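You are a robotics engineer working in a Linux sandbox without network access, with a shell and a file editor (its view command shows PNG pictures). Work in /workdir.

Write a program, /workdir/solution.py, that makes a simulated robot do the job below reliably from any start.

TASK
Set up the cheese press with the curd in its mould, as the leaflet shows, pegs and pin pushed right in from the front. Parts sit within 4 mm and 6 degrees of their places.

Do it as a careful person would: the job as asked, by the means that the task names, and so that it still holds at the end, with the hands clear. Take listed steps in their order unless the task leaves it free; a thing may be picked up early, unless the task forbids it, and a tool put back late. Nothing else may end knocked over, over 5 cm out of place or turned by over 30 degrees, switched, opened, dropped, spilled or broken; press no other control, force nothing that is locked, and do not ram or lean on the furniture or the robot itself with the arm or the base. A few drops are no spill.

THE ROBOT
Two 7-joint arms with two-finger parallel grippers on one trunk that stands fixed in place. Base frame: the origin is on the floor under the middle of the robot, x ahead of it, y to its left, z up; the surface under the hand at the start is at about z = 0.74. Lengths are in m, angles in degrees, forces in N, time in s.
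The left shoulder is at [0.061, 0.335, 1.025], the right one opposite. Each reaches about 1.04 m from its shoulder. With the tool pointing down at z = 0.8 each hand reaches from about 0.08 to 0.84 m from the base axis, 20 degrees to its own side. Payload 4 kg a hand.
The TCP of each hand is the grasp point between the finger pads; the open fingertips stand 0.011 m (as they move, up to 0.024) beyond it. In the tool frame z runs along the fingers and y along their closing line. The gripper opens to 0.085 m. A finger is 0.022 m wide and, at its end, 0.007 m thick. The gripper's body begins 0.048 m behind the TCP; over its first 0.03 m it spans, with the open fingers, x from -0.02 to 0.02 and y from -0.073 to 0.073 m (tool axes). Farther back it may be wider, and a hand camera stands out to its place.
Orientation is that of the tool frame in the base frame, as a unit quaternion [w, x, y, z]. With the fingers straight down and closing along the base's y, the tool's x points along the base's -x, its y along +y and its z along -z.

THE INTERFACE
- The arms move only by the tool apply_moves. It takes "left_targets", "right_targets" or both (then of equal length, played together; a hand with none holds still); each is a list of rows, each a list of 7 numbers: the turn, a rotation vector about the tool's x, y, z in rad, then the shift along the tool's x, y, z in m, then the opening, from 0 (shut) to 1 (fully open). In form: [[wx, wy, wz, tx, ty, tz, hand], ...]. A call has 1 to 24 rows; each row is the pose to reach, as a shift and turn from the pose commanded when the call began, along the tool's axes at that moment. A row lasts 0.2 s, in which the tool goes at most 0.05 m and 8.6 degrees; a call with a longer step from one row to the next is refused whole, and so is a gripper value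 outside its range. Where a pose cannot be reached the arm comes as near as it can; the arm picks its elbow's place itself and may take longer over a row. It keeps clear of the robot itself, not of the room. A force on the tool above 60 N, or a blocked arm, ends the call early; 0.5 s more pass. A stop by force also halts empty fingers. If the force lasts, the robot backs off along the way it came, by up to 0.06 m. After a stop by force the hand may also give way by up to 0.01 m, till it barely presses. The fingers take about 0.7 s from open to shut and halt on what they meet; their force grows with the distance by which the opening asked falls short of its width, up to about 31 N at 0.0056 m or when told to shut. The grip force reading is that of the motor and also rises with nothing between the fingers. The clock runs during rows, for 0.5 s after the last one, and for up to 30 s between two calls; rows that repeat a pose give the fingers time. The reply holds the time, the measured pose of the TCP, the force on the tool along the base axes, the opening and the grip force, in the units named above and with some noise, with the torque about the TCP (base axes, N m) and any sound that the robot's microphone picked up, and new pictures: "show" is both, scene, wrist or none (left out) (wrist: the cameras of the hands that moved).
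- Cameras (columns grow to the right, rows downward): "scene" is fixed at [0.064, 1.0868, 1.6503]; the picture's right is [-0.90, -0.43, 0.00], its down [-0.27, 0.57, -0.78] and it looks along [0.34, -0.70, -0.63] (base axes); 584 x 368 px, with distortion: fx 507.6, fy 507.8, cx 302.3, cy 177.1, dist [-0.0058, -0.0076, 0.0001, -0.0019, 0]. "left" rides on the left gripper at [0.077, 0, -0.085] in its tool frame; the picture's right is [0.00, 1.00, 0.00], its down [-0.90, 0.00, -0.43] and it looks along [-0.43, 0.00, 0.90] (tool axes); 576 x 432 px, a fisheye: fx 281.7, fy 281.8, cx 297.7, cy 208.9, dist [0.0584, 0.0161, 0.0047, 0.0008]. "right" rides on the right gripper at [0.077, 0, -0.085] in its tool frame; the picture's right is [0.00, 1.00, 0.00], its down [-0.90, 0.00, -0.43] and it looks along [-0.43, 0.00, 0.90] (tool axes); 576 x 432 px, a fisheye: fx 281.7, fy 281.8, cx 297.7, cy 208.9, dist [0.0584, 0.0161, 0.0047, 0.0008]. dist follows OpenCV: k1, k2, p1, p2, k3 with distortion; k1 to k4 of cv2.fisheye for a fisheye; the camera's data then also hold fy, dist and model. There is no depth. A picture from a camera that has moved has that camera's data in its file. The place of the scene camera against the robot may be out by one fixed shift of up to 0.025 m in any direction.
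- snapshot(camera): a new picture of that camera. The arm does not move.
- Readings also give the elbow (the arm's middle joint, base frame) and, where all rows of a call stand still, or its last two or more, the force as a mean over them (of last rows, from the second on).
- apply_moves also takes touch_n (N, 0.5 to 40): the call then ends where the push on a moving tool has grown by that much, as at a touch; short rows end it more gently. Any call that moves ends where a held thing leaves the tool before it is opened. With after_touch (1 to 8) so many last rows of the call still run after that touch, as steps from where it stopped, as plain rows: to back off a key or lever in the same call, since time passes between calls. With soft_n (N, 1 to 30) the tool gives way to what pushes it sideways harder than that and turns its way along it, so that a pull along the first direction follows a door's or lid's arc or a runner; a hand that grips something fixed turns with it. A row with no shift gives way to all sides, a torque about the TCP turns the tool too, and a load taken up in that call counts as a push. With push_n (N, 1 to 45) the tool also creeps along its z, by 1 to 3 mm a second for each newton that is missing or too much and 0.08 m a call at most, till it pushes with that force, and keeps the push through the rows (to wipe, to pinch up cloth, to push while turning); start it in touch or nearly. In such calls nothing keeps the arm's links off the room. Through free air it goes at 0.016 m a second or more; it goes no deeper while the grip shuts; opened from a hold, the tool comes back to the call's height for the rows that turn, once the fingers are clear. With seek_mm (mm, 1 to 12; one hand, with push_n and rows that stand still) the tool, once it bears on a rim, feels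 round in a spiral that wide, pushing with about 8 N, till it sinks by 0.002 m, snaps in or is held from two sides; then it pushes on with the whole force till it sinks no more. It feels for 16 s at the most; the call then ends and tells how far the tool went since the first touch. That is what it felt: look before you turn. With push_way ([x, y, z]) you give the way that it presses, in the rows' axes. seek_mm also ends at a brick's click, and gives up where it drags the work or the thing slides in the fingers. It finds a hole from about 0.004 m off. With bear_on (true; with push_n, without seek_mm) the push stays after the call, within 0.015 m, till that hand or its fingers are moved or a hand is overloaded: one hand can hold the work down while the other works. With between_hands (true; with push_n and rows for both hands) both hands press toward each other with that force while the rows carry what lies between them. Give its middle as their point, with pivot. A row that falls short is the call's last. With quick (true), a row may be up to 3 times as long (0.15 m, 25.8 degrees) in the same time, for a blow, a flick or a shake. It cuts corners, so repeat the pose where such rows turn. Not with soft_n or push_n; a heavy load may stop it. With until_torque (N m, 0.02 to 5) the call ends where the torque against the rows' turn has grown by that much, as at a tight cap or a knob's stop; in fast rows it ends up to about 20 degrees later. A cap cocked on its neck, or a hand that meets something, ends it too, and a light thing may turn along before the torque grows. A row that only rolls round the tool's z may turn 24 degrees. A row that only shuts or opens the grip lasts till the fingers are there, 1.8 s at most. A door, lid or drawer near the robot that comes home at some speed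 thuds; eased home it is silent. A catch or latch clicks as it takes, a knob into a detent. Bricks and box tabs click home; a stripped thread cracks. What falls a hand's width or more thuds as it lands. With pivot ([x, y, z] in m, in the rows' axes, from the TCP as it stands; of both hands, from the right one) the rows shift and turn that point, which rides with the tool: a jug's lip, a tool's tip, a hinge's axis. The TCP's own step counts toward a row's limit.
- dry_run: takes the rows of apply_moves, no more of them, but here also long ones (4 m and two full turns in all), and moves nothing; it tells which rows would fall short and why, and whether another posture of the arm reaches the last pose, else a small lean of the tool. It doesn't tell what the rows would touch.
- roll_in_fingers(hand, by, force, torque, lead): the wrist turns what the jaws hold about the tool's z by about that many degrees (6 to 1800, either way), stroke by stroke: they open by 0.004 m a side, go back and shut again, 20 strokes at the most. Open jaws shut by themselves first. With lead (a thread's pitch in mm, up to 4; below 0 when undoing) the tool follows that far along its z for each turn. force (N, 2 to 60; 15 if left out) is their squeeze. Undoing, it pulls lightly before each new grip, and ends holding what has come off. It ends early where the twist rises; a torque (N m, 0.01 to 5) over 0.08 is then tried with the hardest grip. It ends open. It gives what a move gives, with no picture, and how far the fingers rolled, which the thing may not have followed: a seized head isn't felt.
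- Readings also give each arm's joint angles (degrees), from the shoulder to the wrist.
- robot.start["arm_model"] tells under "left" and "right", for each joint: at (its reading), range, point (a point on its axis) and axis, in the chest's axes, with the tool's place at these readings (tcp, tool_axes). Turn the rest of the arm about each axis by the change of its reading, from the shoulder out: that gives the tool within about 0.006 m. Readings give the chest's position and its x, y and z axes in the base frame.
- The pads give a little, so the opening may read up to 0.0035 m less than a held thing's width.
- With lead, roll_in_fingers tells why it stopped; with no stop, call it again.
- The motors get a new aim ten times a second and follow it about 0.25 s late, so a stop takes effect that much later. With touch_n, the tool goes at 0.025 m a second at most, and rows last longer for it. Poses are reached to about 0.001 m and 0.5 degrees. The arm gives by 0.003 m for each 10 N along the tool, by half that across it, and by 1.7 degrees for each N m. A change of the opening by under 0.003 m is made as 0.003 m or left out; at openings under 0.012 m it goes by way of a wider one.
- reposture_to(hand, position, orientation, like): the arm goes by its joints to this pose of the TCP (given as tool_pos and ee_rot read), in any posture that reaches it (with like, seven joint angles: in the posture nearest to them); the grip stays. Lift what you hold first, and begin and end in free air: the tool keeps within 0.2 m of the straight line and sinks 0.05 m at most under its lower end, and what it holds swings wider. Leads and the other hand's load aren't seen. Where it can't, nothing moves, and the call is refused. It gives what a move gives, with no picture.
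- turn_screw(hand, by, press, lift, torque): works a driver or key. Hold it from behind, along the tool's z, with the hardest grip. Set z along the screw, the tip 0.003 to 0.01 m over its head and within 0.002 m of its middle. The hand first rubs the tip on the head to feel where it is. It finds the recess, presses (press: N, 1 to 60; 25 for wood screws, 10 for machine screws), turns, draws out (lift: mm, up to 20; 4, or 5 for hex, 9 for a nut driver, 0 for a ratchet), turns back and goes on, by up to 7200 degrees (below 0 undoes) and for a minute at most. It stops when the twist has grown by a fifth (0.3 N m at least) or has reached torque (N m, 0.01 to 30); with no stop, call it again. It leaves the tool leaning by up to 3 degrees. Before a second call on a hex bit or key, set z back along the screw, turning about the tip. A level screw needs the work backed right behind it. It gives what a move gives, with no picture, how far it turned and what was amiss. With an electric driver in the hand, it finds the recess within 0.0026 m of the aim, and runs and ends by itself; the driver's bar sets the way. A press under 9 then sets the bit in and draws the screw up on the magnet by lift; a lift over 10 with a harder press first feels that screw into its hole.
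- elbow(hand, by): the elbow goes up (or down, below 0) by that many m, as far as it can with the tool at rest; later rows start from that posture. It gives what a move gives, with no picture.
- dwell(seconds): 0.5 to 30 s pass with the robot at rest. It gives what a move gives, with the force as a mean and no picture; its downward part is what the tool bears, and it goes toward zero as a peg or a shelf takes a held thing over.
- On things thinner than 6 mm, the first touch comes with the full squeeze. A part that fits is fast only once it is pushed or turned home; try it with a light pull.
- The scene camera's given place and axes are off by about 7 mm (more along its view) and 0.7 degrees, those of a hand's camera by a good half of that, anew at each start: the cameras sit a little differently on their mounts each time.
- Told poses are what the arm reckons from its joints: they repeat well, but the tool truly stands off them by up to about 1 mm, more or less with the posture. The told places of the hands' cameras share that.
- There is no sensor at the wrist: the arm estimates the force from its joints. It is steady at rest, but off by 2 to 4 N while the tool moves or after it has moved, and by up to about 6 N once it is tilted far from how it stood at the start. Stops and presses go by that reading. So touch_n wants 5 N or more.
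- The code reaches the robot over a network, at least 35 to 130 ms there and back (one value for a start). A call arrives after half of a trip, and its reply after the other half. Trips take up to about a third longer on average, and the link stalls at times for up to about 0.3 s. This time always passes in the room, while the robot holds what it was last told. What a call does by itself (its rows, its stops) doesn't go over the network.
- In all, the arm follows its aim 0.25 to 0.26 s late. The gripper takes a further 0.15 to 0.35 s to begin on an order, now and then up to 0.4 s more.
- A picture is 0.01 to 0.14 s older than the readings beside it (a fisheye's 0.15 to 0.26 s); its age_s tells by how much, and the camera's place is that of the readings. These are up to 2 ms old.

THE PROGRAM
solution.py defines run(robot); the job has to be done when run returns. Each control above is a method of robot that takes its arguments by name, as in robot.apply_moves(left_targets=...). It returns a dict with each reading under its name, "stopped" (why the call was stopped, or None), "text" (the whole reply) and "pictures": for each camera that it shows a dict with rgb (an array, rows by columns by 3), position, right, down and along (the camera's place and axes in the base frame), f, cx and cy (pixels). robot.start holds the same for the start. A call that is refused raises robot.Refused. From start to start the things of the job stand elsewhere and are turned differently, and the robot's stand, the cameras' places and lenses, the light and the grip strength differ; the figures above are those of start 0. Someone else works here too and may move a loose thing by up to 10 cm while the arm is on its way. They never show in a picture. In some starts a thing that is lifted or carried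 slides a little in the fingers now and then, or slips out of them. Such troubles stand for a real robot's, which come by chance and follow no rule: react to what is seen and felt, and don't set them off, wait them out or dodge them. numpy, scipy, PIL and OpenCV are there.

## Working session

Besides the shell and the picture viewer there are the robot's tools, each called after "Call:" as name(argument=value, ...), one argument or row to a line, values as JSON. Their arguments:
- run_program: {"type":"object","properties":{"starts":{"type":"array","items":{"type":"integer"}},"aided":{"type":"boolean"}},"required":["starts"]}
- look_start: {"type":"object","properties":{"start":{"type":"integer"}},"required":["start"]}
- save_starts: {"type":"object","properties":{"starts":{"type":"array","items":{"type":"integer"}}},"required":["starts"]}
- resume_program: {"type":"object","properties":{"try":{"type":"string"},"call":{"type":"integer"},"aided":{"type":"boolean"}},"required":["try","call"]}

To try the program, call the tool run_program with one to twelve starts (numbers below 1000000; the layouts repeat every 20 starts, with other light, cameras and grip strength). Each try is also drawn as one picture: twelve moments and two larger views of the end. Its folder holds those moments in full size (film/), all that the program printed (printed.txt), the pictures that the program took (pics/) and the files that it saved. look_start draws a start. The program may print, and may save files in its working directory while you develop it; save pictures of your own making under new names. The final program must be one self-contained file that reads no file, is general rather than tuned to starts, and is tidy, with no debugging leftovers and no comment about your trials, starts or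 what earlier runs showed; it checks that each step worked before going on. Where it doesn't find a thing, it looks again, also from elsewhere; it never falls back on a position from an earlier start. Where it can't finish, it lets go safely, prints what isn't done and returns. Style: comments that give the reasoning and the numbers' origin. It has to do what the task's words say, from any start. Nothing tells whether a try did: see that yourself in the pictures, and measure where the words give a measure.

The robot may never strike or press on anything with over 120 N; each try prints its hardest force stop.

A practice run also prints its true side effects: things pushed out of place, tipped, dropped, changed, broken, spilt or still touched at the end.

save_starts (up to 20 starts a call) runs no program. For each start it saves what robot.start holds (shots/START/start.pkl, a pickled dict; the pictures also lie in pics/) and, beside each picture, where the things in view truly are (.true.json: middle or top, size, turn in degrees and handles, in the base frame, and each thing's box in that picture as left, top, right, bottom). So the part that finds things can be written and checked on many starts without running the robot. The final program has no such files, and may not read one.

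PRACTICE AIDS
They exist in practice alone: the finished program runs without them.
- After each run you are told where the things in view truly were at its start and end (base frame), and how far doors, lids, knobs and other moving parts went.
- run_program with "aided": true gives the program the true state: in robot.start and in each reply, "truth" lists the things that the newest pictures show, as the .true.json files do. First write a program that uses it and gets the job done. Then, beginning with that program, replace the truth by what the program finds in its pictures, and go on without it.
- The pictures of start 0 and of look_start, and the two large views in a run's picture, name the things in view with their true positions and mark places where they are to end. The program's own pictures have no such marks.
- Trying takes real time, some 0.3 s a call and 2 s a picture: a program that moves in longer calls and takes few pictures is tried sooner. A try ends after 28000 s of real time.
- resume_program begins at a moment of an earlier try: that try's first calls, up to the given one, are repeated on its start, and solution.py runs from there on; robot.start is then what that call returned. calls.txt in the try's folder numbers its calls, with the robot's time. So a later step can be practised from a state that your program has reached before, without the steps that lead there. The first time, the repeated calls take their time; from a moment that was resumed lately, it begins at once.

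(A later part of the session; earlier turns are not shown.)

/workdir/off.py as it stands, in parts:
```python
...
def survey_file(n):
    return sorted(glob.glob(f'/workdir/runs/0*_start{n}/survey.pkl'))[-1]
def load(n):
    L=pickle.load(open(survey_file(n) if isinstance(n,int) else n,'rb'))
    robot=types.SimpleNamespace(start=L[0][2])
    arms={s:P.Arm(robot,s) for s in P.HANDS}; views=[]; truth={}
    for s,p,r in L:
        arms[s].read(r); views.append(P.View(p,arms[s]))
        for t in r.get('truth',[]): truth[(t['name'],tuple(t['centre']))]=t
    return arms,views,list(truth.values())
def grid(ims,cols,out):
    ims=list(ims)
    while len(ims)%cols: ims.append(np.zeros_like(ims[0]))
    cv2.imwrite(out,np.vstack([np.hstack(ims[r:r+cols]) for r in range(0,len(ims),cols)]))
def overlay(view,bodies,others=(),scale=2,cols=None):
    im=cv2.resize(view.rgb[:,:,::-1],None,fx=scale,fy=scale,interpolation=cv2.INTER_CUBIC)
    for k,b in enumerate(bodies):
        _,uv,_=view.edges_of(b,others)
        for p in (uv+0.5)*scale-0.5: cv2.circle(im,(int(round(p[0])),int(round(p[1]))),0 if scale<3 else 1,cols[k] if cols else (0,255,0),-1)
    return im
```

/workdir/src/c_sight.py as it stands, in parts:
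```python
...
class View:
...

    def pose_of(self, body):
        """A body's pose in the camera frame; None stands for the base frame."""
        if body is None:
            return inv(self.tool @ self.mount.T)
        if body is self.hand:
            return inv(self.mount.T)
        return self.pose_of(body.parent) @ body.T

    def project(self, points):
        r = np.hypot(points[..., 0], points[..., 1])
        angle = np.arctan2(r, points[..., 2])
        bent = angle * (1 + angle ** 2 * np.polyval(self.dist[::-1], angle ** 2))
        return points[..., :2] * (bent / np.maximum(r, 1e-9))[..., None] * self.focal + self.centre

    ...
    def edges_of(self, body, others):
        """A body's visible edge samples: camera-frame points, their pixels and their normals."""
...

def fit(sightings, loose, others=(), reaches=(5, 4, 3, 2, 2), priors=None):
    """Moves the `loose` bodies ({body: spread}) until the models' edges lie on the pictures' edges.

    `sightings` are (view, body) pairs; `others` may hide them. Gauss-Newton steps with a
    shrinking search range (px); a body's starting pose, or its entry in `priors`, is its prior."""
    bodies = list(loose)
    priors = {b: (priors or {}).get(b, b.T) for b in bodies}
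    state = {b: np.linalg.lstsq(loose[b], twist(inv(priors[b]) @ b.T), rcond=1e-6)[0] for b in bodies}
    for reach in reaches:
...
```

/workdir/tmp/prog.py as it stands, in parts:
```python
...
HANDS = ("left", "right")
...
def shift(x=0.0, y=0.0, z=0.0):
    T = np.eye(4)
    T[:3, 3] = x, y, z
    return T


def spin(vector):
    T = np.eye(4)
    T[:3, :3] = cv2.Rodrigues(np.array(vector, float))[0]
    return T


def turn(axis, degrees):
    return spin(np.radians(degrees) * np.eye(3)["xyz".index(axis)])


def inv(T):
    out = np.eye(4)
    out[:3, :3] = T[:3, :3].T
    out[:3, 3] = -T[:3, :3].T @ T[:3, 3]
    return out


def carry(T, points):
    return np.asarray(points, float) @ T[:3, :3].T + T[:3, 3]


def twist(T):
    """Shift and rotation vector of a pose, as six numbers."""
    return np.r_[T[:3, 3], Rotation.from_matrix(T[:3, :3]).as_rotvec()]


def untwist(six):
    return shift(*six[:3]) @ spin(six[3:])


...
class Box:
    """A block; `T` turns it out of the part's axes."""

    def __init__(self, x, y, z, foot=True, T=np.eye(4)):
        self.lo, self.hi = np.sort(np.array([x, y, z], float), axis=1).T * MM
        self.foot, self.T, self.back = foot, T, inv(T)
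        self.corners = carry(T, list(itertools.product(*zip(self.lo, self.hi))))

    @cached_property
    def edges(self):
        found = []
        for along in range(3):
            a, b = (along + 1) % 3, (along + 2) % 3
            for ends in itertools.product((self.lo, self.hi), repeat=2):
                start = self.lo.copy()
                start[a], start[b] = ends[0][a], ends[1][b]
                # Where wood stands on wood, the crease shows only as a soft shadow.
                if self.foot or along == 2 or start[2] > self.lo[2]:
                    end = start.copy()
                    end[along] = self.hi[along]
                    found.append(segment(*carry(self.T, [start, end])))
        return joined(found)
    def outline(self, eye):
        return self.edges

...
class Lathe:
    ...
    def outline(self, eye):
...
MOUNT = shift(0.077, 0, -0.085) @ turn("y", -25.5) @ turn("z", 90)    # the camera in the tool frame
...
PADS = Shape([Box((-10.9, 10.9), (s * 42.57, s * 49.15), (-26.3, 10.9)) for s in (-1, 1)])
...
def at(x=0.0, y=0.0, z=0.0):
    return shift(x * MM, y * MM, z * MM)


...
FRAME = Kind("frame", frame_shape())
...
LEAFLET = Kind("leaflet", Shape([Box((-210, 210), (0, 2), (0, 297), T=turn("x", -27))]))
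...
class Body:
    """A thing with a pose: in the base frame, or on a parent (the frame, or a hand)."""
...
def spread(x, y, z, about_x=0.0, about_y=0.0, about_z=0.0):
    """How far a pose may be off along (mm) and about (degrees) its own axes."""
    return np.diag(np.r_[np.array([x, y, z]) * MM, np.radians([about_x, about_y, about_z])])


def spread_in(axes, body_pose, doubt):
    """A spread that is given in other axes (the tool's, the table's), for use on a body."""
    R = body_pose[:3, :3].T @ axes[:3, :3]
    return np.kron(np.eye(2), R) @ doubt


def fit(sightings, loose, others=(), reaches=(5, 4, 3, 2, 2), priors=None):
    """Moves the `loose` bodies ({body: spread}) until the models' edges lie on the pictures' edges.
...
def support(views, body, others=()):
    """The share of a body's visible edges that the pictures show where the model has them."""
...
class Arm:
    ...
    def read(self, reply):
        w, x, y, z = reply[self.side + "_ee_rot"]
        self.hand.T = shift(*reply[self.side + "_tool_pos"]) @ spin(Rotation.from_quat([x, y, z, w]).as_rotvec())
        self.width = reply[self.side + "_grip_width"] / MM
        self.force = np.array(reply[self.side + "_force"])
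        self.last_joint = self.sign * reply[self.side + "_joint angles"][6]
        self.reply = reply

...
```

View /workdir/tmp/m.png

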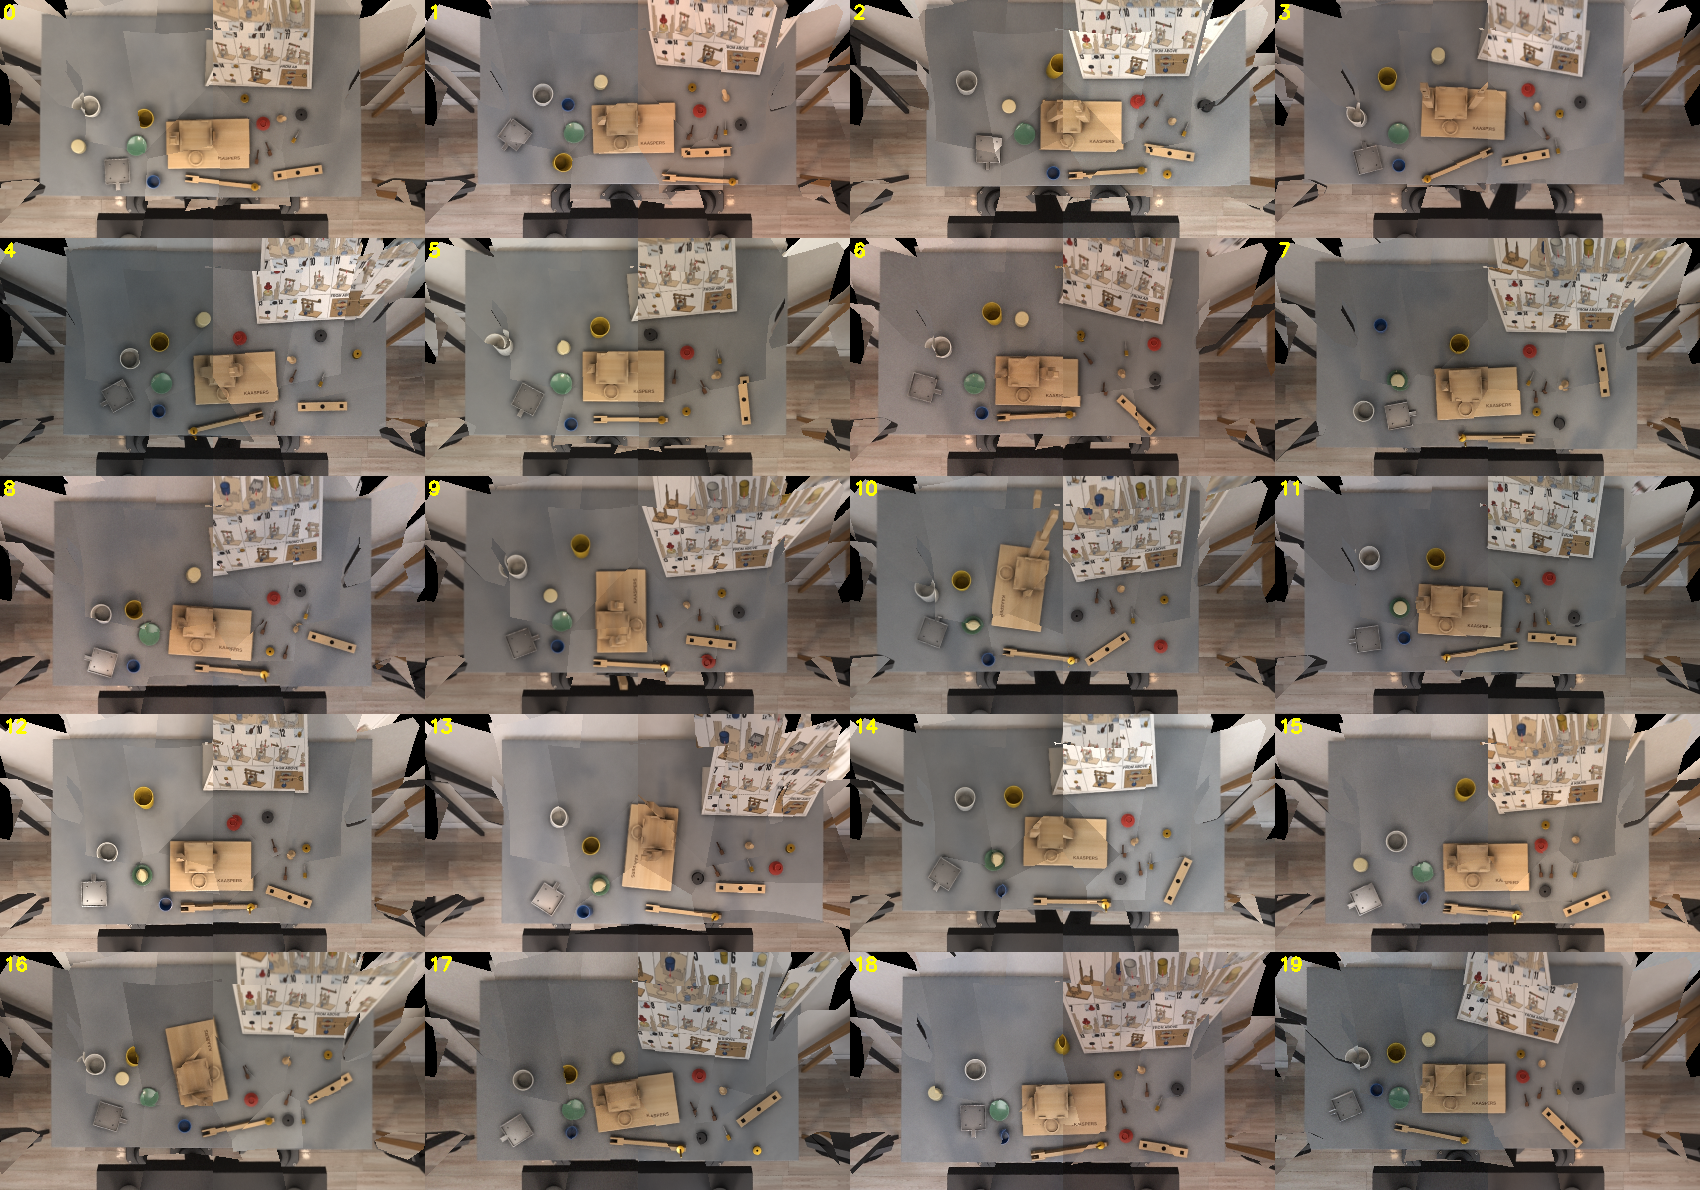

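```bash
cd /workdir; cat >> off.py <<'EOF'
NAMES={'cheese press frame':'frame','whey cup':'whey cup','drip pan':'drip pan','cheese mould':'mould','mould liner':'liner','curd round':'curd','mould follower':'follower','guide bar':'guide bar','locking peg':'left peg','plunger':'plunger','press lever':'lever','pivot pin':'pivot pin','large press weight':'large weight','small press weight':'small weight','curd saucer':'saucer','leaflet':'leaflet'}
KINDS={k.name:k for k in [P.FRAME,P.SAUCER,P.LEAFLET]+P.STEPS}
def true_pose(t):
    n=NAMES[t['name']]; x,y,z=t['centre']; T=P.shift(x,y,t['foot_top_z'][0])@P.turn('z',t['yaw'])
    if n=='drip pan': T=T@P.at(y=14.5)
    if n=='lever': T=T@P.at(x=-139.5)
    if n=='guide bar': T=T@P.at(z=8)
    if n=='left peg': T=T@P.turn('z',90)@P.at(-8.5,0,6.8)
    if n=='pivot pin': T=T@P.turn('z',90)@P.at(-9.2,0,6.6)
    if n=='plunger': T=T@P.at(z=82)@P.turn('x',180)
    if n=='leaflet': T=T@P.at(y=-96.5)
    return KINDS[n],T
EOF
cat > tmp/t2.py <<'EOF'
from off import *
from prog import *
out={}
for n in (0,1,2,4,5,6,7,8,10,12,13,15,16,18):
    t0=time.time()
    arms,views,truth=load(n)
    bodies=[Body(k.shape,T,None,k) for k,T in map(true_pose,truth)]
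    frame=[b for b in bodies if b.kind is FRAME][0]; T0=frame.T
    pads={s:Body(PADS,parent=a.hand) for s,a in arms.items()}
    ps=[(v,pads[s]) for v in views for s in arms if v.hand is arms[s].hand]
    ms={a.mount:spread(3,3,3,0.5,0.5,0.5) for a in arms.values()}; pri={m:MOUNT for m in ms}
    fit(ps,ms,reaches=(14,10,6,4,3,2),priors=pri)
    sup0=[round(support([v for v,p in ps if p is pads[s]],pads[s]),2) for s in arms]
    fit(ps+[(v,frame) for v in views],{**ms,frame:spread(20,20,1,0,0,5)},reaches=(8,6,4,3,2,2,2),priors=pri)
    print(n,sup0,[round(support([v for v,p in ps if p is pads[s]],pads[s]),2) for s in arms],'frame',round(support(views,frame),2),np.round(twist(inv(T0)@frame.T)*[1e3,1e3,1e3,57,57,57],1)[[0,1,2,5]],
      *[np.round(twist(inv(MOUNT)@a.mount.T)*[1e3,1e3,1e3,57,57,57],1) for a in arms.values()],round(time.time()-t0,1))
    line=''
    for b in bodies:
        if b is frame: continue
        T0=b.T; big=[o for o in bodies if o.kind in(FRAME,LEAFLET)]
        fit([(v,b) for v in views],{b:spread_in(np.eye(4),b.T,spread(10,10,1,0,0,0 if b.kind.round else 5))},big)
        d=(b.T[:3,3]-T0[:3,3])*1e3
        line+=f" {b.kind.name[-5:]} {support(views,b,big):.2f} {d[0]:.0f},{d[1]:.0f},{d[2]:.1f}"
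    if n<5: print('    ',line,round(time.time()-t0,1))
    out[n]=({s:a.mount.T for s,a in arms.items()},[(b.kind.name,b.T) for b in bodies])
pickle.dump(out,open('tmp/fits.pkl','wb'))
EOF
python3 tmp/t2.py
```

```text
0 [np.float64(0.45), np.float64(0.25)] [np.float64(0.61), np.float64(0.27)] frame 0.64 [ 0.5 -1.1  1.  -0. ] [-0.7 -2.2 -1.5  0.   0.5 -0.2] [ 0.  -1.5 -2.9 -0.3 -0.3 -0. ] 0.9
      y cup 0.59 -1,0,-0.4 p pan 0.56 -0,-0,-0.5 mould 0.69 -0,-1,-0.5 liner 0.71 -0,-0,0.5 curd 0.81 -1,0,-0.4 lower 0.68 -0,-0,0.4 e bar 0.72 -1,-1,1.1 t peg 0.76 -1,-0,-0.4 t peg 0.75 -1,-1,-0.0 unger 0.65 -1,-0,1.1 lever 0.68 -0,-0,1.1 t pin 0.60 -0,-1,0.4 eight 0.65 0,-1,0.3 eight 0.75 -1,0,0.0 aucer 0.67 -1,0,-0.8 aflet 0.61 1,-0,0.4 2.9
1 [np.float64(0.4), np.float64(0.31)] [np.float64(0.37), np.float64(0.35)] frame 0.71 [ 1.1  0.1 -2.5  0.1] [ 1.9  1.9 -2.8  0.3  0.1  0.2] [-0.5  1.6 -4.1 -0.5  0.   0.1] 0.8
      y cup 0.53 -0,-1,-1.7 p pan 0.64 -0,0,-3.7 mould 0.65 -0,-1,-1.7 liner 0.75 0,-1,-2.6 curd 0.74 1,-1,-3.3 lower 0.69 -0,-0,-1.6 e bar 0.74 0,-0,-2.3 t peg 0.79 0,0,-2.3 t peg 0.78 -1,0,-1.8 unger 0.71 -1,0,-0.9 lever 0.68 2,1,0.0 t pin 0.69 -1,1,-1.4 eight 0.78 -1,0,-1.8 eight 0.75 -1,-0,-1.9 aucer 0.61 -0,-0,-2.5 aflet 0.71 1,-1,-1.1 2.7
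2 [np.float64(0.36), np.float64(0.28)] [np.float64(0.37), np.float64(0.32)] frame 0.52 [ 1.4 -0.3  2.5  0.2] [ 1.5 -2.4  0.5 -0.4 -0.9 -0. ] [-0.   0.7  1.6  0.2  0.4 -0.8] 0.8
      y cup 0.53 -2,-1,-0.7 p pan 0.63 -1,-0,0.1 mould 0.62 1,0,1.4 liner 0.50 -0,-2,2.4 curd 0.63 1,-1,0.0 lower 0.43 -1,-0,1.5 e bar 0.37 -1,-2,-2.0 t peg 0.49 -1,-1,-0.7 t peg 0.52 0,-1,-0.3 unger 0.50 -0,-1,-0.9 lever 0.46 -2,-1,0.9 t pin 0.47 1,-1,-0.3 eight 0.45 3,-1,-0.5 eight 0.28 0,-1,-0.4 aucer 0.61 -2,-1,0.4 aflet 0.47 2,-1,0.8 2.7
4 [np.float64(0.67), np.float64(0.35)] [np.float64(0.63), np.float64(0.36)] frame 0.63 [ 0.3 -0.9  1.   0.1] [ 0.4 -1.   2.6 -0.   0.1 -0.5] [-1.2 -0.5 -1.8 -0.1  0.5 -0.4] 0.8
      y cup 0.69 0,-0,-0.7 p pan 0.68 1,-1,-1.5 mould 0.75 1,-1,-0.9 liner 0.73 0,-1,-0.4 curd 0.65 -1,-1,0.5 lower 0.64 -1,-0,1.8 e bar 0.68 -2,-2,-2.1 t peg 0.58 -2,-1,-0.6 t peg 0.69 -1,-2,-0.8 unger 0.55 -2,-0,0.8 lever 0.61 -1,-1,0.5 t pin 0.51 0,0,0.5 eight 0.54 -0,-1,0.1 eight 0.58 -1,-0,0.0 aflet 0.51 1,1,0.5 aucer 0.60 -1,-0,-1.1 2.6
5 [np.float64(0.68), np.float64(0.23)] [np.float64(0.67), np.float64(0.23)] frame 0.54 [ 0.4  1.2  0.6 -0. ] [-1.6  0.8  3.4 -0.1  0.3 -0.2] [0.3 0.8 1.8 0.1 0.3 1.5] 0.8
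6 [np.float64(0.65), np.float64(0.18)] [np.float64(0.65), np.float64(0.26)] frame 0.64 [0.1 0.1 0.1 0.2] [ 1.  -0.1 -0.1  0.1  0.1 -0.4] [ 0.1  2.7 -0.4  0.1  0.3 -0. ] 0.8
7 [np.float64(0.27), np.float64(0.12)] [np.float64(0.31), np.float64(0.23)] frame 0.51 [0.2 0.1 1.2 0.1] [-0.1  0.6  2.  -0.5  0.2 -0. ] [ 0.8  1.6 -0.5  0.1  0.3 -0.4] 0.8
8 [np.float64(0.6), np.float64(0.27)] [np.float64(0.6), np.float64(0.32)] frame 0.51 [ 0.3 -0.3  0.4  0.1] [-0.2  0.5  0.7 -0.4 -0.1 -0. ] [-0.3 -1.  -3.2 -0.3  0.2  0.4] 0.8
10 [np.float64(0.21), np.float64(0.6)] [np.float64(0.27), np.float64(0.61)] frame 0.45 [-0.1  0.4  0.5  0.7] [-0.8 -0.3  0.5  0.2  0.5 -1.1] [ 0.2  0.9 -2.8 -0.3 -0.  -0.1] 0.8
12 [np.float64(0.37), np.float64(0.23)] [np.float64(0.39), np.float64(0.29)] frame 0.54 [ 1.1 -0.1  1.2 -0. ] [ 0.9 -2.4  3.1 -0.1 -0.5  0.3] [-0.5  0.3 -1.8 -0.6  0.4 -0.5] 0.8
13 [np.float64(0.49), np.float64(0.34)] [np.float64(0.62), np.float64(0.44)] frame 0.49 [-0.6 -0.1  0.4 -0.1] [-1.6 -0.2 -2.1 -0.3  0.1 -0.4] [ 0.1 -0.7  1.1 -0.1 -0.2  1.4] 0.8
15 [np.float64(0.22), np.float64(0.3)] [np.float64(0.26), np.float64(0.31)] frame 0.44 [ 0.9  0.5 -0.2 -0.2] [-0.2 -1.7 -0.8  0.3 -0.1 -0.4] [ 0.3  2.7 -2.5  0.5  0.6  0.1] 0.8
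16 [np.float64(0.25), np.float64(0.26)] [np.float64(0.31), np.float64(0.26)] frame 0.35 [-0.6 -0.2  0.4 -0.5] [ 0.3  2.9 -1.7  0.7  0.7  0.4] [-1.3 -0.9  1.8 -0.3 -0.  -0.6] 0.8
18 [np.float64(0.23), np.float64(0.36)] [np.float64(0.23), np.float64(0.35)] frame 0.34 [-0.6 -1.   1.  -0. ] [-0.1  0.4  0.6  0.1  0.1  1.1] [-2.2 -0.4  0.2  0.1  0.3 -0.4] 0.8
```

```bash
cd /workdir; cat > tmp/t3.py <<'EOF'
from off import *
from prog import *
F=pickle.load(open('tmp/fits.pkl','rb')); ims=[]
for n,s,k in ((0,'left',7),(0,'right',4),(5,'right',6),(18,'left',7)):
    arms,views,truth=load(n); arms[s].mount.T=F[n][0][s]
    im=overlay(views[k],[Body(PADS,parent=arms[s].hand)],scale=4)
    ims.append(np.hstack([im[235*4:350*4,120*4:220*4],im[235*4:350*4,375*4:475*4]]))
grid(ims,2,'tmp/m.png')
EOF
python3 tmp/t3.py
```

```text
(no output)
```

View /workdir/tmp/m.png

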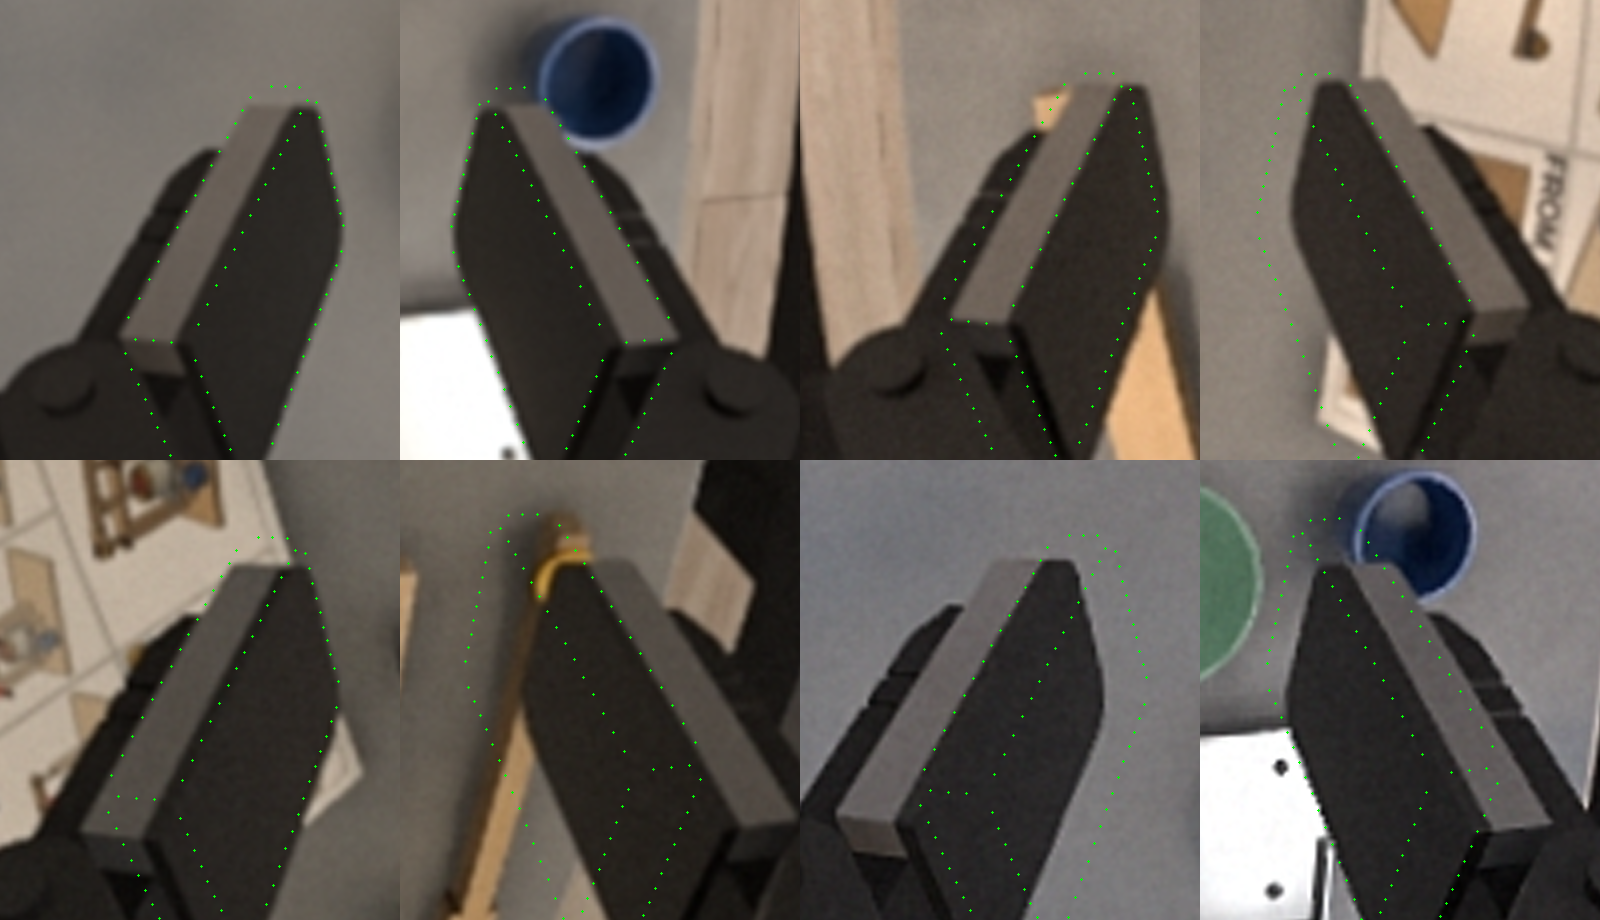

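```bash
cd /workdir; cat > tmp/t4.py <<'EOF'
from off import *
from prog import *
for n in range(20):
    L=pickle.load(open(survey_file(n),'rb')); line=f'{n:2d}'
    for side in HANDS:
        tw=[]
        for s,p,r in L:
            if s!=side: continue
            w,x,y,z=r[s+'_ee_rot']; T=shift(*r[s+'_tool_pos'])@spin(Rotation.from_quat([x,y,z,w]).as_rotvec())
            C=np.eye(4); C[:3,:3]=Rotation.from_matrix(np.c_[p['right'],p['down'],p['along']]).as_matrix(); C[:3,3]=p['position']
            M=inv(T)@C; tw.append(np.r_[M[:3,3]*1e3,np.degrees(twist(inv(MOUNT)@M)[3:])]); f=p['f'],p['cx'],p['cy']
        line+=f"  {np.round(np.mean(tw,0),2)} {f}"
    print(line)
EOF
python3 tmp/t4.py; cat fit6.py | head -60
```

```text
 0  [ 76.54   0.14 -83.53   0.05  -0.01   0.02] (281.7, 297.7, 208.9)  [ 76.84  -0.02 -85.31   0.02  -0.02  -0.01] (281.7, 297.7, 208.9)
 1  [ 76.65  -0.08 -83.24  -0.03  -0.01  -0.02] (281.7, 297.7, 208.9)  [ 76.93   0.16 -85.44   0.03  -0.    -0.01] (281.7, 297.7, 208.9)
 2  [ 76.55  -0.05 -83.81   0.01   0.01   0.02] (281.7, 297.7, 208.9)  [ 76.9   -0.12 -85.19   0.03   0.01   0.03] (281.7, 297.7, 208.9)
 3  [ 76.63   0.08 -83.29   0.01  -0.04  -0.01] (281.7, 297.7, 208.9)  [ 76.88   0.   -85.41   0.05  -0.02   0.02] (281.7, 297.7, 208.9)
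 4  [ 76.71  -0.11 -83.76   0.02   0.01  -0.01] (281.7, 297.7, 208.9)  [ 76.9   -0.09 -84.97  -0.01  -0.02   0.  ] (281.7, 297.7, 208.9)
 5  [ 76.72   0.12 -83.28  -0.01  -0.06  -0.  ] (281.7, 297.7, 208.9)  [ 76.95   0.04 -85.41   0.03  -0.01  -0.02] (281.7, 297.7, 208.9)
 6  [ 76.52  -0.   -83.59   0.03  -0.03  -0.05] (281.7, 297.7, 208.9)  [ 77.02   0.02 -85.24  -0.02   0.01  -0.  ] (281.7, 297.7, 208.9)
 7  [ 76.57  -0.1  -83.35   0.01  -0.03   0.07] (281.7, 297.7, 208.9)  [ 76.92   0.01 -85.36   0.01   0.01   0.03] (281.7, 297.7, 208.9)
 8  [ 76.7    0.03 -83.25  -0.01  -0.04   0.02] (281.7, 297.7, 208.9)  [ 77.83   0.05 -85.03   0.02  -0.03   0.04] (281.7, 297.7, 208.9)
 9  [ 76.73   0.04 -83.54  -0.01   0.02   0.02] (281.7, 297.7, 208.9)  [ 76.93  -0.06 -85.3    0.04   0.01   0.03] (281.7, 297.7, 208.9)
10  [ 76.5   -0.05 -83.21  -0.03   0.01   0.01] (281.7, 297.7, 208.9)  [ 76.96   0.   -85.52   0.01  -0.01   0.02] (281.7, 297.7, 208.9)
11  [ 76.5    0.02 -83.45   0.01   0.01   0.02] (281.7, 297.7, 208.9)  [ 76.9   -0.   -85.43   0.04  -0.     0.06] (281.7, 297.7, 208.9)
12  [ 76.68  -0.13 -83.52   0.01   0.01  -0.01] (281.7, 297.7, 208.9)  [ 76.94   0.02 -85.1    0.01   0.01  -0.  ] (281.7, 297.7, 208.9)
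13  [ 76.62   0.03 -83.76  -0.02   0.02  -0.07] (281.7, 297.7, 208.9)  [ 76.84   0.05 -84.96   0.02   0.    -0.06] (281.7, 297.7, 208.9)
14  [ 76.63  -0.02 -83.7    0.01   0.01   0.06] (281.7, 297.7, 208.9)  [ 76.89  -0.   -85.31   0.02  -0.     0.03] (281.7, 297.7, 208.9)
15  [ 76.78  -0.   -83.76   0.01   0.03   0.01] (281.7, 297.7, 208.9)  [ 77.06  -0.29 -85.2   -0.01   0.05   0.01] (281.7, 297.7, 208.9)
16  [ 76.75  -0.14 -83.39  -0.01   0.02  -0.  ] (281.7, 297.7, 208.9)  [ 78.16   0.02 -84.72  -0.01  -0.03  -0.03] (281.7, 297.7, 208.9)
17  [ 76.58  -0.02 -83.72   0.04   0.02  -0.05] (281.7, 297.7, 208.9)  [ 76.91  -0.04 -85.11   0.07   0.01  -0.  ] (281.7, 297.7, 208.9)
18  [ 76.52   0.07 -83.3    0.02   0.01   0.01] (281.7, 297.7, 208.9)  [ 76.95  -0.12 -85.37   0.    -0.     0.01] (281.7, 297.7, 208.9)
19  [ 76.49  -0.03 -83.32   0.     0.03  -0.02] (281.7, 297.7, 208.9)  [ 77.08  -0.02 -85.31   0.04   0.04  -0.04] (281.7, 297.7, 208.9)
from dev import *
from fit1 import frame
src=open('fit2.py').read()
exec("def pot"+src.split("def pot")[1].split("go(pot")[0]); exec("def follower"+src.split("def follower")[1].split("# right camera")[0])
S5=pickle.load(open('runs/005_start1/shots.pkl','rb')); S7=pickle.load(open('runs/007_start0/shots.pkl','rb'))
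def fingers(): return Shape([Box((-10.9,10.9),(s*42.57,s*49.15),(-26.3,10.9)) for s in(-1,1)])
def pin_mount(S,idx,h,mounts,sig):
    v=V({**S[idx[0]],'rgb':np.median([S[i]['rgb'] for i in idx],axis=0).astype(np.uint8)},h)
    _,D,_=shape_fit(fingers,{},[],[v],[0],np.eye(4),sig,mounts,held=True,reaches=(6,5,4,3,3,2,2,2),verbose=False)
    print(h,'finger offset',np.round(twist(D)*1000,2)); mounts[h]=inv(D)@mounts[h]
def go(make,prm,idx,T0,sig,fixed=()):
    print(make.__name__,end=' ')
    q,T,sl=shape_fit(make,prm,[],views,idx,T0,sig,mounts,False,3e-4,(10,8,6,5),verbose=False)
    q,T,sl=shape_fit(make,prm,[k for k in prm if k not in fixed],views,idx,T,sig,mounts,False,3e-4,(4,4,3,3,2,2,2))
def at(n,dy=0): return shift(*tr[n]['centre'][:2],0.74)@turn('z',tr[n]['yaw']+dy)
rs=[3e-3,3e-3,0,0,0,0]; rs2=[3e-3,3e-3,0,0,0,0.03]
p,T5,mounts,_=pickle.load(open('tmp/frame2.pkl','rb'))
views=[V(q,'left' if i<27 else 'right') for i,q in enumerate(S5)]; tr={}
for t in pickle.load(open('runs/005_start1/truth.pkl','rb')): tr.setdefault(t['name'],t)
pin_mount(S5,list(range(27)),'left',mounts,[3e-3]*3+[0]*3); pin_mount(S5,list(range(27,47)),'right',mounts,[3e-3]*3+[0]*3)
go(frame,p,list(range(16)),T5,rs2)
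go(pot,dict(rb=30.3,rt=34,ri=31,h=58,rf=29,zf=3),[0,1,2,3,16],at('mould liner'),rs,['h'])
go(pot,dict(rb=35,rt=38,ri=35,h=50,rf=32,zf=4),[2,5,9,13,19,20],at('cheese mould'),rs,['h'])
go(pot,dict(rb=22,rt=26,ri=23,h=31,rf=20,zf=3),[21,22,23,24],shift(0.599,0.234,0.74),rs,['h'])
def curd(rb,r,rt,h,h1,h0): return Shape([Lathe([(0,0),(rb,0,0),(r,h0),(r,h1,0),(rt,h),(0,h)])])
go(curd,dict(rb=24,r=26.5,rt=25,h=33,h1=29,h0=2),[2,4,14,25,26],at('curd round'),rs,[])
go(pan,dict(a=49,h=16,t=3,f=3,sl=29,sw=9,sh=9,st=2,su=29.5,sr=3,sz=9),[17,18],at('drip pan')@shift(0,0.0145,0),rs2,['h'])
go(bar,dict(l=96,w=17,h=16,du=75,su=8,sv=8,r=9),[29,30,31],at('guide bar'),rs2,['h'])
go(peg,dict(hl=20,hw=7,r=3,sl=36,tl=3,rt=1.),[31,32,29],at('locking peg',90)@shift(-0.008,0,0),rs2)
go(peg,dict(hl=20,hw=7,r=2.5,sl=39,tl=3,rt=1.),[41,42,33,34],at('pivot pin',90)@shift(-0.0095,0,0),rs2)
go(weight,dict(r=17,h=14,ri=4),[45,46,28],at('small press weight'),rs,[])
go(weight,dict(r=24,h=16,ri=4),[43,44,42],at('large press weight'),rs,[])
go(follower,dict(r=28,h1=6,rb=13,ri=11,h=34,zf=24),[27,28,32,45],at('mould follower'),rs)
go(lever,dict(x0=15,x1=292,w=7.5,h=19,f0=-13,f1=42,fw=13.5,fh=19,rp=3.5,xs=275,rd=15,zd=23,rsp=3,zt=64,hz=10),[39,40],shift(0.3429,-0.0961,0.74)@turn('z',-90.5),rs2,['zt','xs','rd','zd','rsp','x1'])
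views=[V(q,q['hand']) for q in S7]; T7,mounts=pickle.load(open('tmp/cal7.pkl','rb')); tr={}
for t in pickle.load(open('runs/007_start0/truth.pkl','rb')): tr.setdefault(t['name'],t)
pin_mount(S7,list(range(7)),'left',mounts,[3e-3]*3+[0]*3); pin_mount(S7,list(range(7,23)),'right',mounts,[3e-3]*3+[0]*3)
go(frame,p,list(range(14)),T7,rs2)
go(bar,dict(l=96,w=17,h=16,du=75,su=8,sv=8,r=9),[15,16],at('guide bar'),rs2,['h'])
go(lever,dict(x0=15,x1=292,w=7.5,h=19,f0=-13,f1=41.4,fw=13.5,fh=19,rp=3.5,xs=273,rd=15,zd=22.7,rsp=3,zt=63,hz=10),[20,23,0,1,2,7,8,17,26],at('press lever')@shift(-0.1395,0,0),rs2,['f0','rp','hz'])
```

```bash
cd /workdir; tail -12 runs/007_start0/printed.txt | cut -c1-200; python3 - <<'EOF'
s=open('src/c_sight.py').read()
s=s.replace('''    def pose_of(self, body):''','''    @cached_property
    def gradients(self):
        soft = cv2.GaussianBlur(self.image, (0, 0), 1.2)
        return cv2.Sobel(soft, -1, 1, 0) / 8, cv2.Sobel(soft, -1, 0, 1) / 8

    def pose_of(self, body):''')
s=s.replace('''def fit(sightings''','''def lock_on(views, body, span, others=()):
    """Tries thousands of poses within `span` of the present one and keeps the one with most edge
    under its outline. This gets `fit` past the parallel edges on which it could settle."""
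    moves = np.random.default_rng(0).uniform(-1, 1, (4000, 6)) @ span.T
    moves[0] = 0
    turns = Rotation.from_rotvec(moves[:, 3:]).as_matrix()
    scores = np.zeros(len(moves))
    for view in views:
        points, _, normals = view.edges_of(body, others)
        if len(points):
            T, few = view.pose_of(body), slice(None, None, len(points) // 120 + 1)
            moved = carry(inv(T), points[few]) @ turns.transpose(0, 2, 1) + moves[:, None, :3]
            pixels = view.project(carry(T, moved)).astype(np.float32)
            across = sum(cv2.remap(g, pixels, None, cv2.INTER_LINEAR) * n[:, None]
                         for g, n in zip(view.gradients, normals[few].T))
            scores += np.sqrt(np.minimum(np.linalg.norm(across, axis=2), 30)).mean(axis=1) * len(points)
    body.T = body.T @ untwist(moves[scores.argmax()])


def fit(sightings''')
open('src/c_sight.py','w').write(s)
t=open('tmp/t2.py').read()
t=t.replace("ms={a.mount:spread(3,3,3,0.5,0.5,0.5)","""for s,a in arms.items():
        lock_on([v for v in views if v.hand is a.hand],pads[s],spread_in(MOUNT,np.eye(4),spread(9,9,14)))
        a.mount.T,pads[s].T=inv(pads[s].T)@MOUNT,np.eye(4)
    ms={a.mount:spread(4,4,6,0.5,0.5,0.5)""").replace("reaches=(14,10,6,4,3,2)","reaches=(5,4,3,2,2)").replace("sup0=[round(support([v for v,p in ps if p is pads[s]],pads[s]),2) for s in arms]","sup0=''").replace("[round(support([v for v,p in ps if p is pads[s]],pads[s]),2) for s in arms]","np.round([support([v for v,p in ps if p is pads[s]],pads[s]) for s in arms],2)").replace("if n<5:","if n in(2,18):")
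open('tmp/t2.py','w').write(t)
EOF
python3 tmp/t2.py
```

```text
[0.5007, -0.4994, 0.7639] [-0.1, 0.3, -1.8] 0.0

right stopped in row 9 (right hand): the force on the tool changed by as much as was asked; the commanded pose now lies on the row's line, as far along as the tool got [0.4997, -0.5002, 0.7639] [0.0, 
[0.4999, -0.5003, 0.7639] [0.2, 0.6, -1.7] 0.0

left stopped in row 9 (left hand): the force on the tool changed by as much as was asked; the commanded pose now lies on the row's line, as far along as the tool got [0.3813, 0.6007, 0.7638] [-0.7, 3.
[0.3811, 0.6007, 0.7638] [-0.9, 2.9, 1.1] 0.0

left stopped in row 8 (left hand): the force on the tool changed by as much as was asked; the commanded pose now lies on the row's line, as far along as the tool got [0.3799, 0.5999, 0.7638] [-0.9, 2.
[0.3798, 0.5999, 0.7638] [-0.9, 2.2, 1.3] 0.0
{'stopped': None, 'text': 'left hand would fall short: row 2 (row 2: joint 6 at its end (1 is at the shoulder); short by 0.541 m and 0.0 degrees; no clear posture reaches the last pose from here)', 'l
{'stopped': None, 'text': 'every row is in reach', 'every row is in reach': '', 'truth': [{'name': 'cheese press frame', 'centre': [0.475, 0.019, 0.858], 'size': [0.33, 0.195, 0.236], 'yaw': -89.0, 't
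0  [0.62 0.65] frame 0.71 [ 0.8 -0.9  0.3  0.1] [-0.8 -2.2 -1.5  0.1  0.5 -0.3] [-3.7  0.6 -0.1  0.   0.2  0.1] 1.3
1  [0.63 0.61] frame 0.74 [ 1.  -0.4  0.   0.1] [ 3.   1.9 -5.7  0.2 -0.1  0.2] [-1.3  1.9 -7.3 -0.5  0.1  0.1] 1.2
2  [0.66 0.69] frame 0.77 [ 0.6 -0.1  0.4  0.4] [-2.7 -1.6  5.2 -0.3 -0.3 -0. ] [ 3.1 -3.5  3.5 -0.1  0.3  0.1] 1.1
      y cup 0.73 0,-0,-0.1 p pan 0.71 -1,-1,-1.4 mould 0.81 0,-1,-0.7 liner 0.80 -0,-1,-0.3 curd 0.84 0,-1,-1.2 lower 0.74 -1,-1,0.9 e bar 0.85 -1,-1,0.0 t peg 0.85 -1,-0,0.3 t peg 0.85 -1,-0,0.2 unger 0.79 -1,-1,0.6 lever 0.80 1,-0,0.7 t pin 0.76 -1,-1,0.3 eight 0.84 -1,-1,0.1 eight 0.82 -1,-0,-0.1 aucer 0.75 -1,-0,-0.6 aflet 0.72 2,-1,0.6 3.0
4  [0.64 0.67] frame 0.73 [ 0.5 -0.6  0.6  0.1] [ 0.3 -1.1  2.7 -0.   0.1 -0.6] [ 3.4  1.1  1.4  0.1 -0.1 -0.1] 1.1
5  [0.45 0.66] frame 0.67 [-0.6  1.2  1.2  0. ] [-2.4  1.5  4.7 -0.   0.4 -0.1] [-3.3 -0.1 10.8 -0.2  0.1  0.1] 1.1
6  [0.65 0.65] frame 0.74 [ 0.2  0.  -0.1  0.2] [ 1.1 -0.1 -0.   0.1  0.1 -0.4] [ 6.7  1.8 -1.6 -0.1  0.   0.3] 1.0
7  [0.65 0.65] frame 0.73 [ 0.3 -0.   0.4  0.1] [-0.1  3.3  3.1 -0.2  0.2 -0.1] [ 6.1  0.1  4.3 -0.1  0.1 -0. ] 1.0
8  [0.6  0.61] frame 0.67 [ 0.2 -0.3  0.6  0.2] [-0.2  0.5  0.7 -0.4 -0.1 -0. ] [-0.9  5.1 -0.1 -0.6  0.4  0.1] 1.0
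10  [0.64 0.62] frame 0.68 [ 0.2 -0.1  0.2  0.3] [ 1.9 -2.7  2.1  0.1  0.3  0.2] [ 0.1  0.9 -2.8 -0.3 -0.  -0.2] 1.1
12  [0.68 0.62] frame 0.73 [-0.4  0.1  0.4 -0.1] [-2.5 -0.3  7.2  0.1  0.   0.3] [ 2.3  2.9 -3.  -0.5 -0.1  0. ] 1.1
13  [0.61 0.67] frame 0.72 [ 0.3 -0.2  0.6 -0.3] [-1.4 -0.2 -2.1 -0.3  0.1 -0.2] [-2.4 -1.3  2.7 -0.   0.1 -0.1] 1.2
15  [0.67 0.62] frame 0.69 [ 0.8 -0.1 -0.3 -0.1] [-0.  -7.1  4.1 -0.1 -0.1 -0.2] [ 3.3  0.9 -5.9  0.1  0.   0.3] 1.2
16  [0.64 0.59] frame 0.66 [ 0.4 -0.3  1.2  0.5] [ 3.1 -5.1 -0.7  0.1  0.3 -0.1] [-1.1  5.1  4.5 -0.1 -0.   0.1] 1.2
18  [0.7  0.67] frame 0.69 [-0.   0.1  0.9 -0.2] [ 0.6  0.8 10.1  0.3  0.  -0.3] [1.9 1.5 5.2 0.5 0.  0.4] 1.1
      y cup 0.77 -0,0,-0.1 p pan 0.74 -1,-0,-1.1 mould 0.88 -0,0,-1.4 liner 0.81 -1,0,0.1 curd 0.86 -1,-0,-0.7 lower 0.77 -0,0,0.8 e bar 0.80 0,1,0.7 t peg 0.82 -0,1,-0.0 t peg 0.83 -1,1,-0.4 unger 0.78 -1,1,0.7 lever 0.79 0,0,0.8 t pin 0.73 -1,0,0.2 eight 0.82 -1,1,0.3 eight 0.83 -1,0,-0.1 aucer 0.71 -1,0,-0.7 aflet 0.69 1,0,1.1 3.0
```

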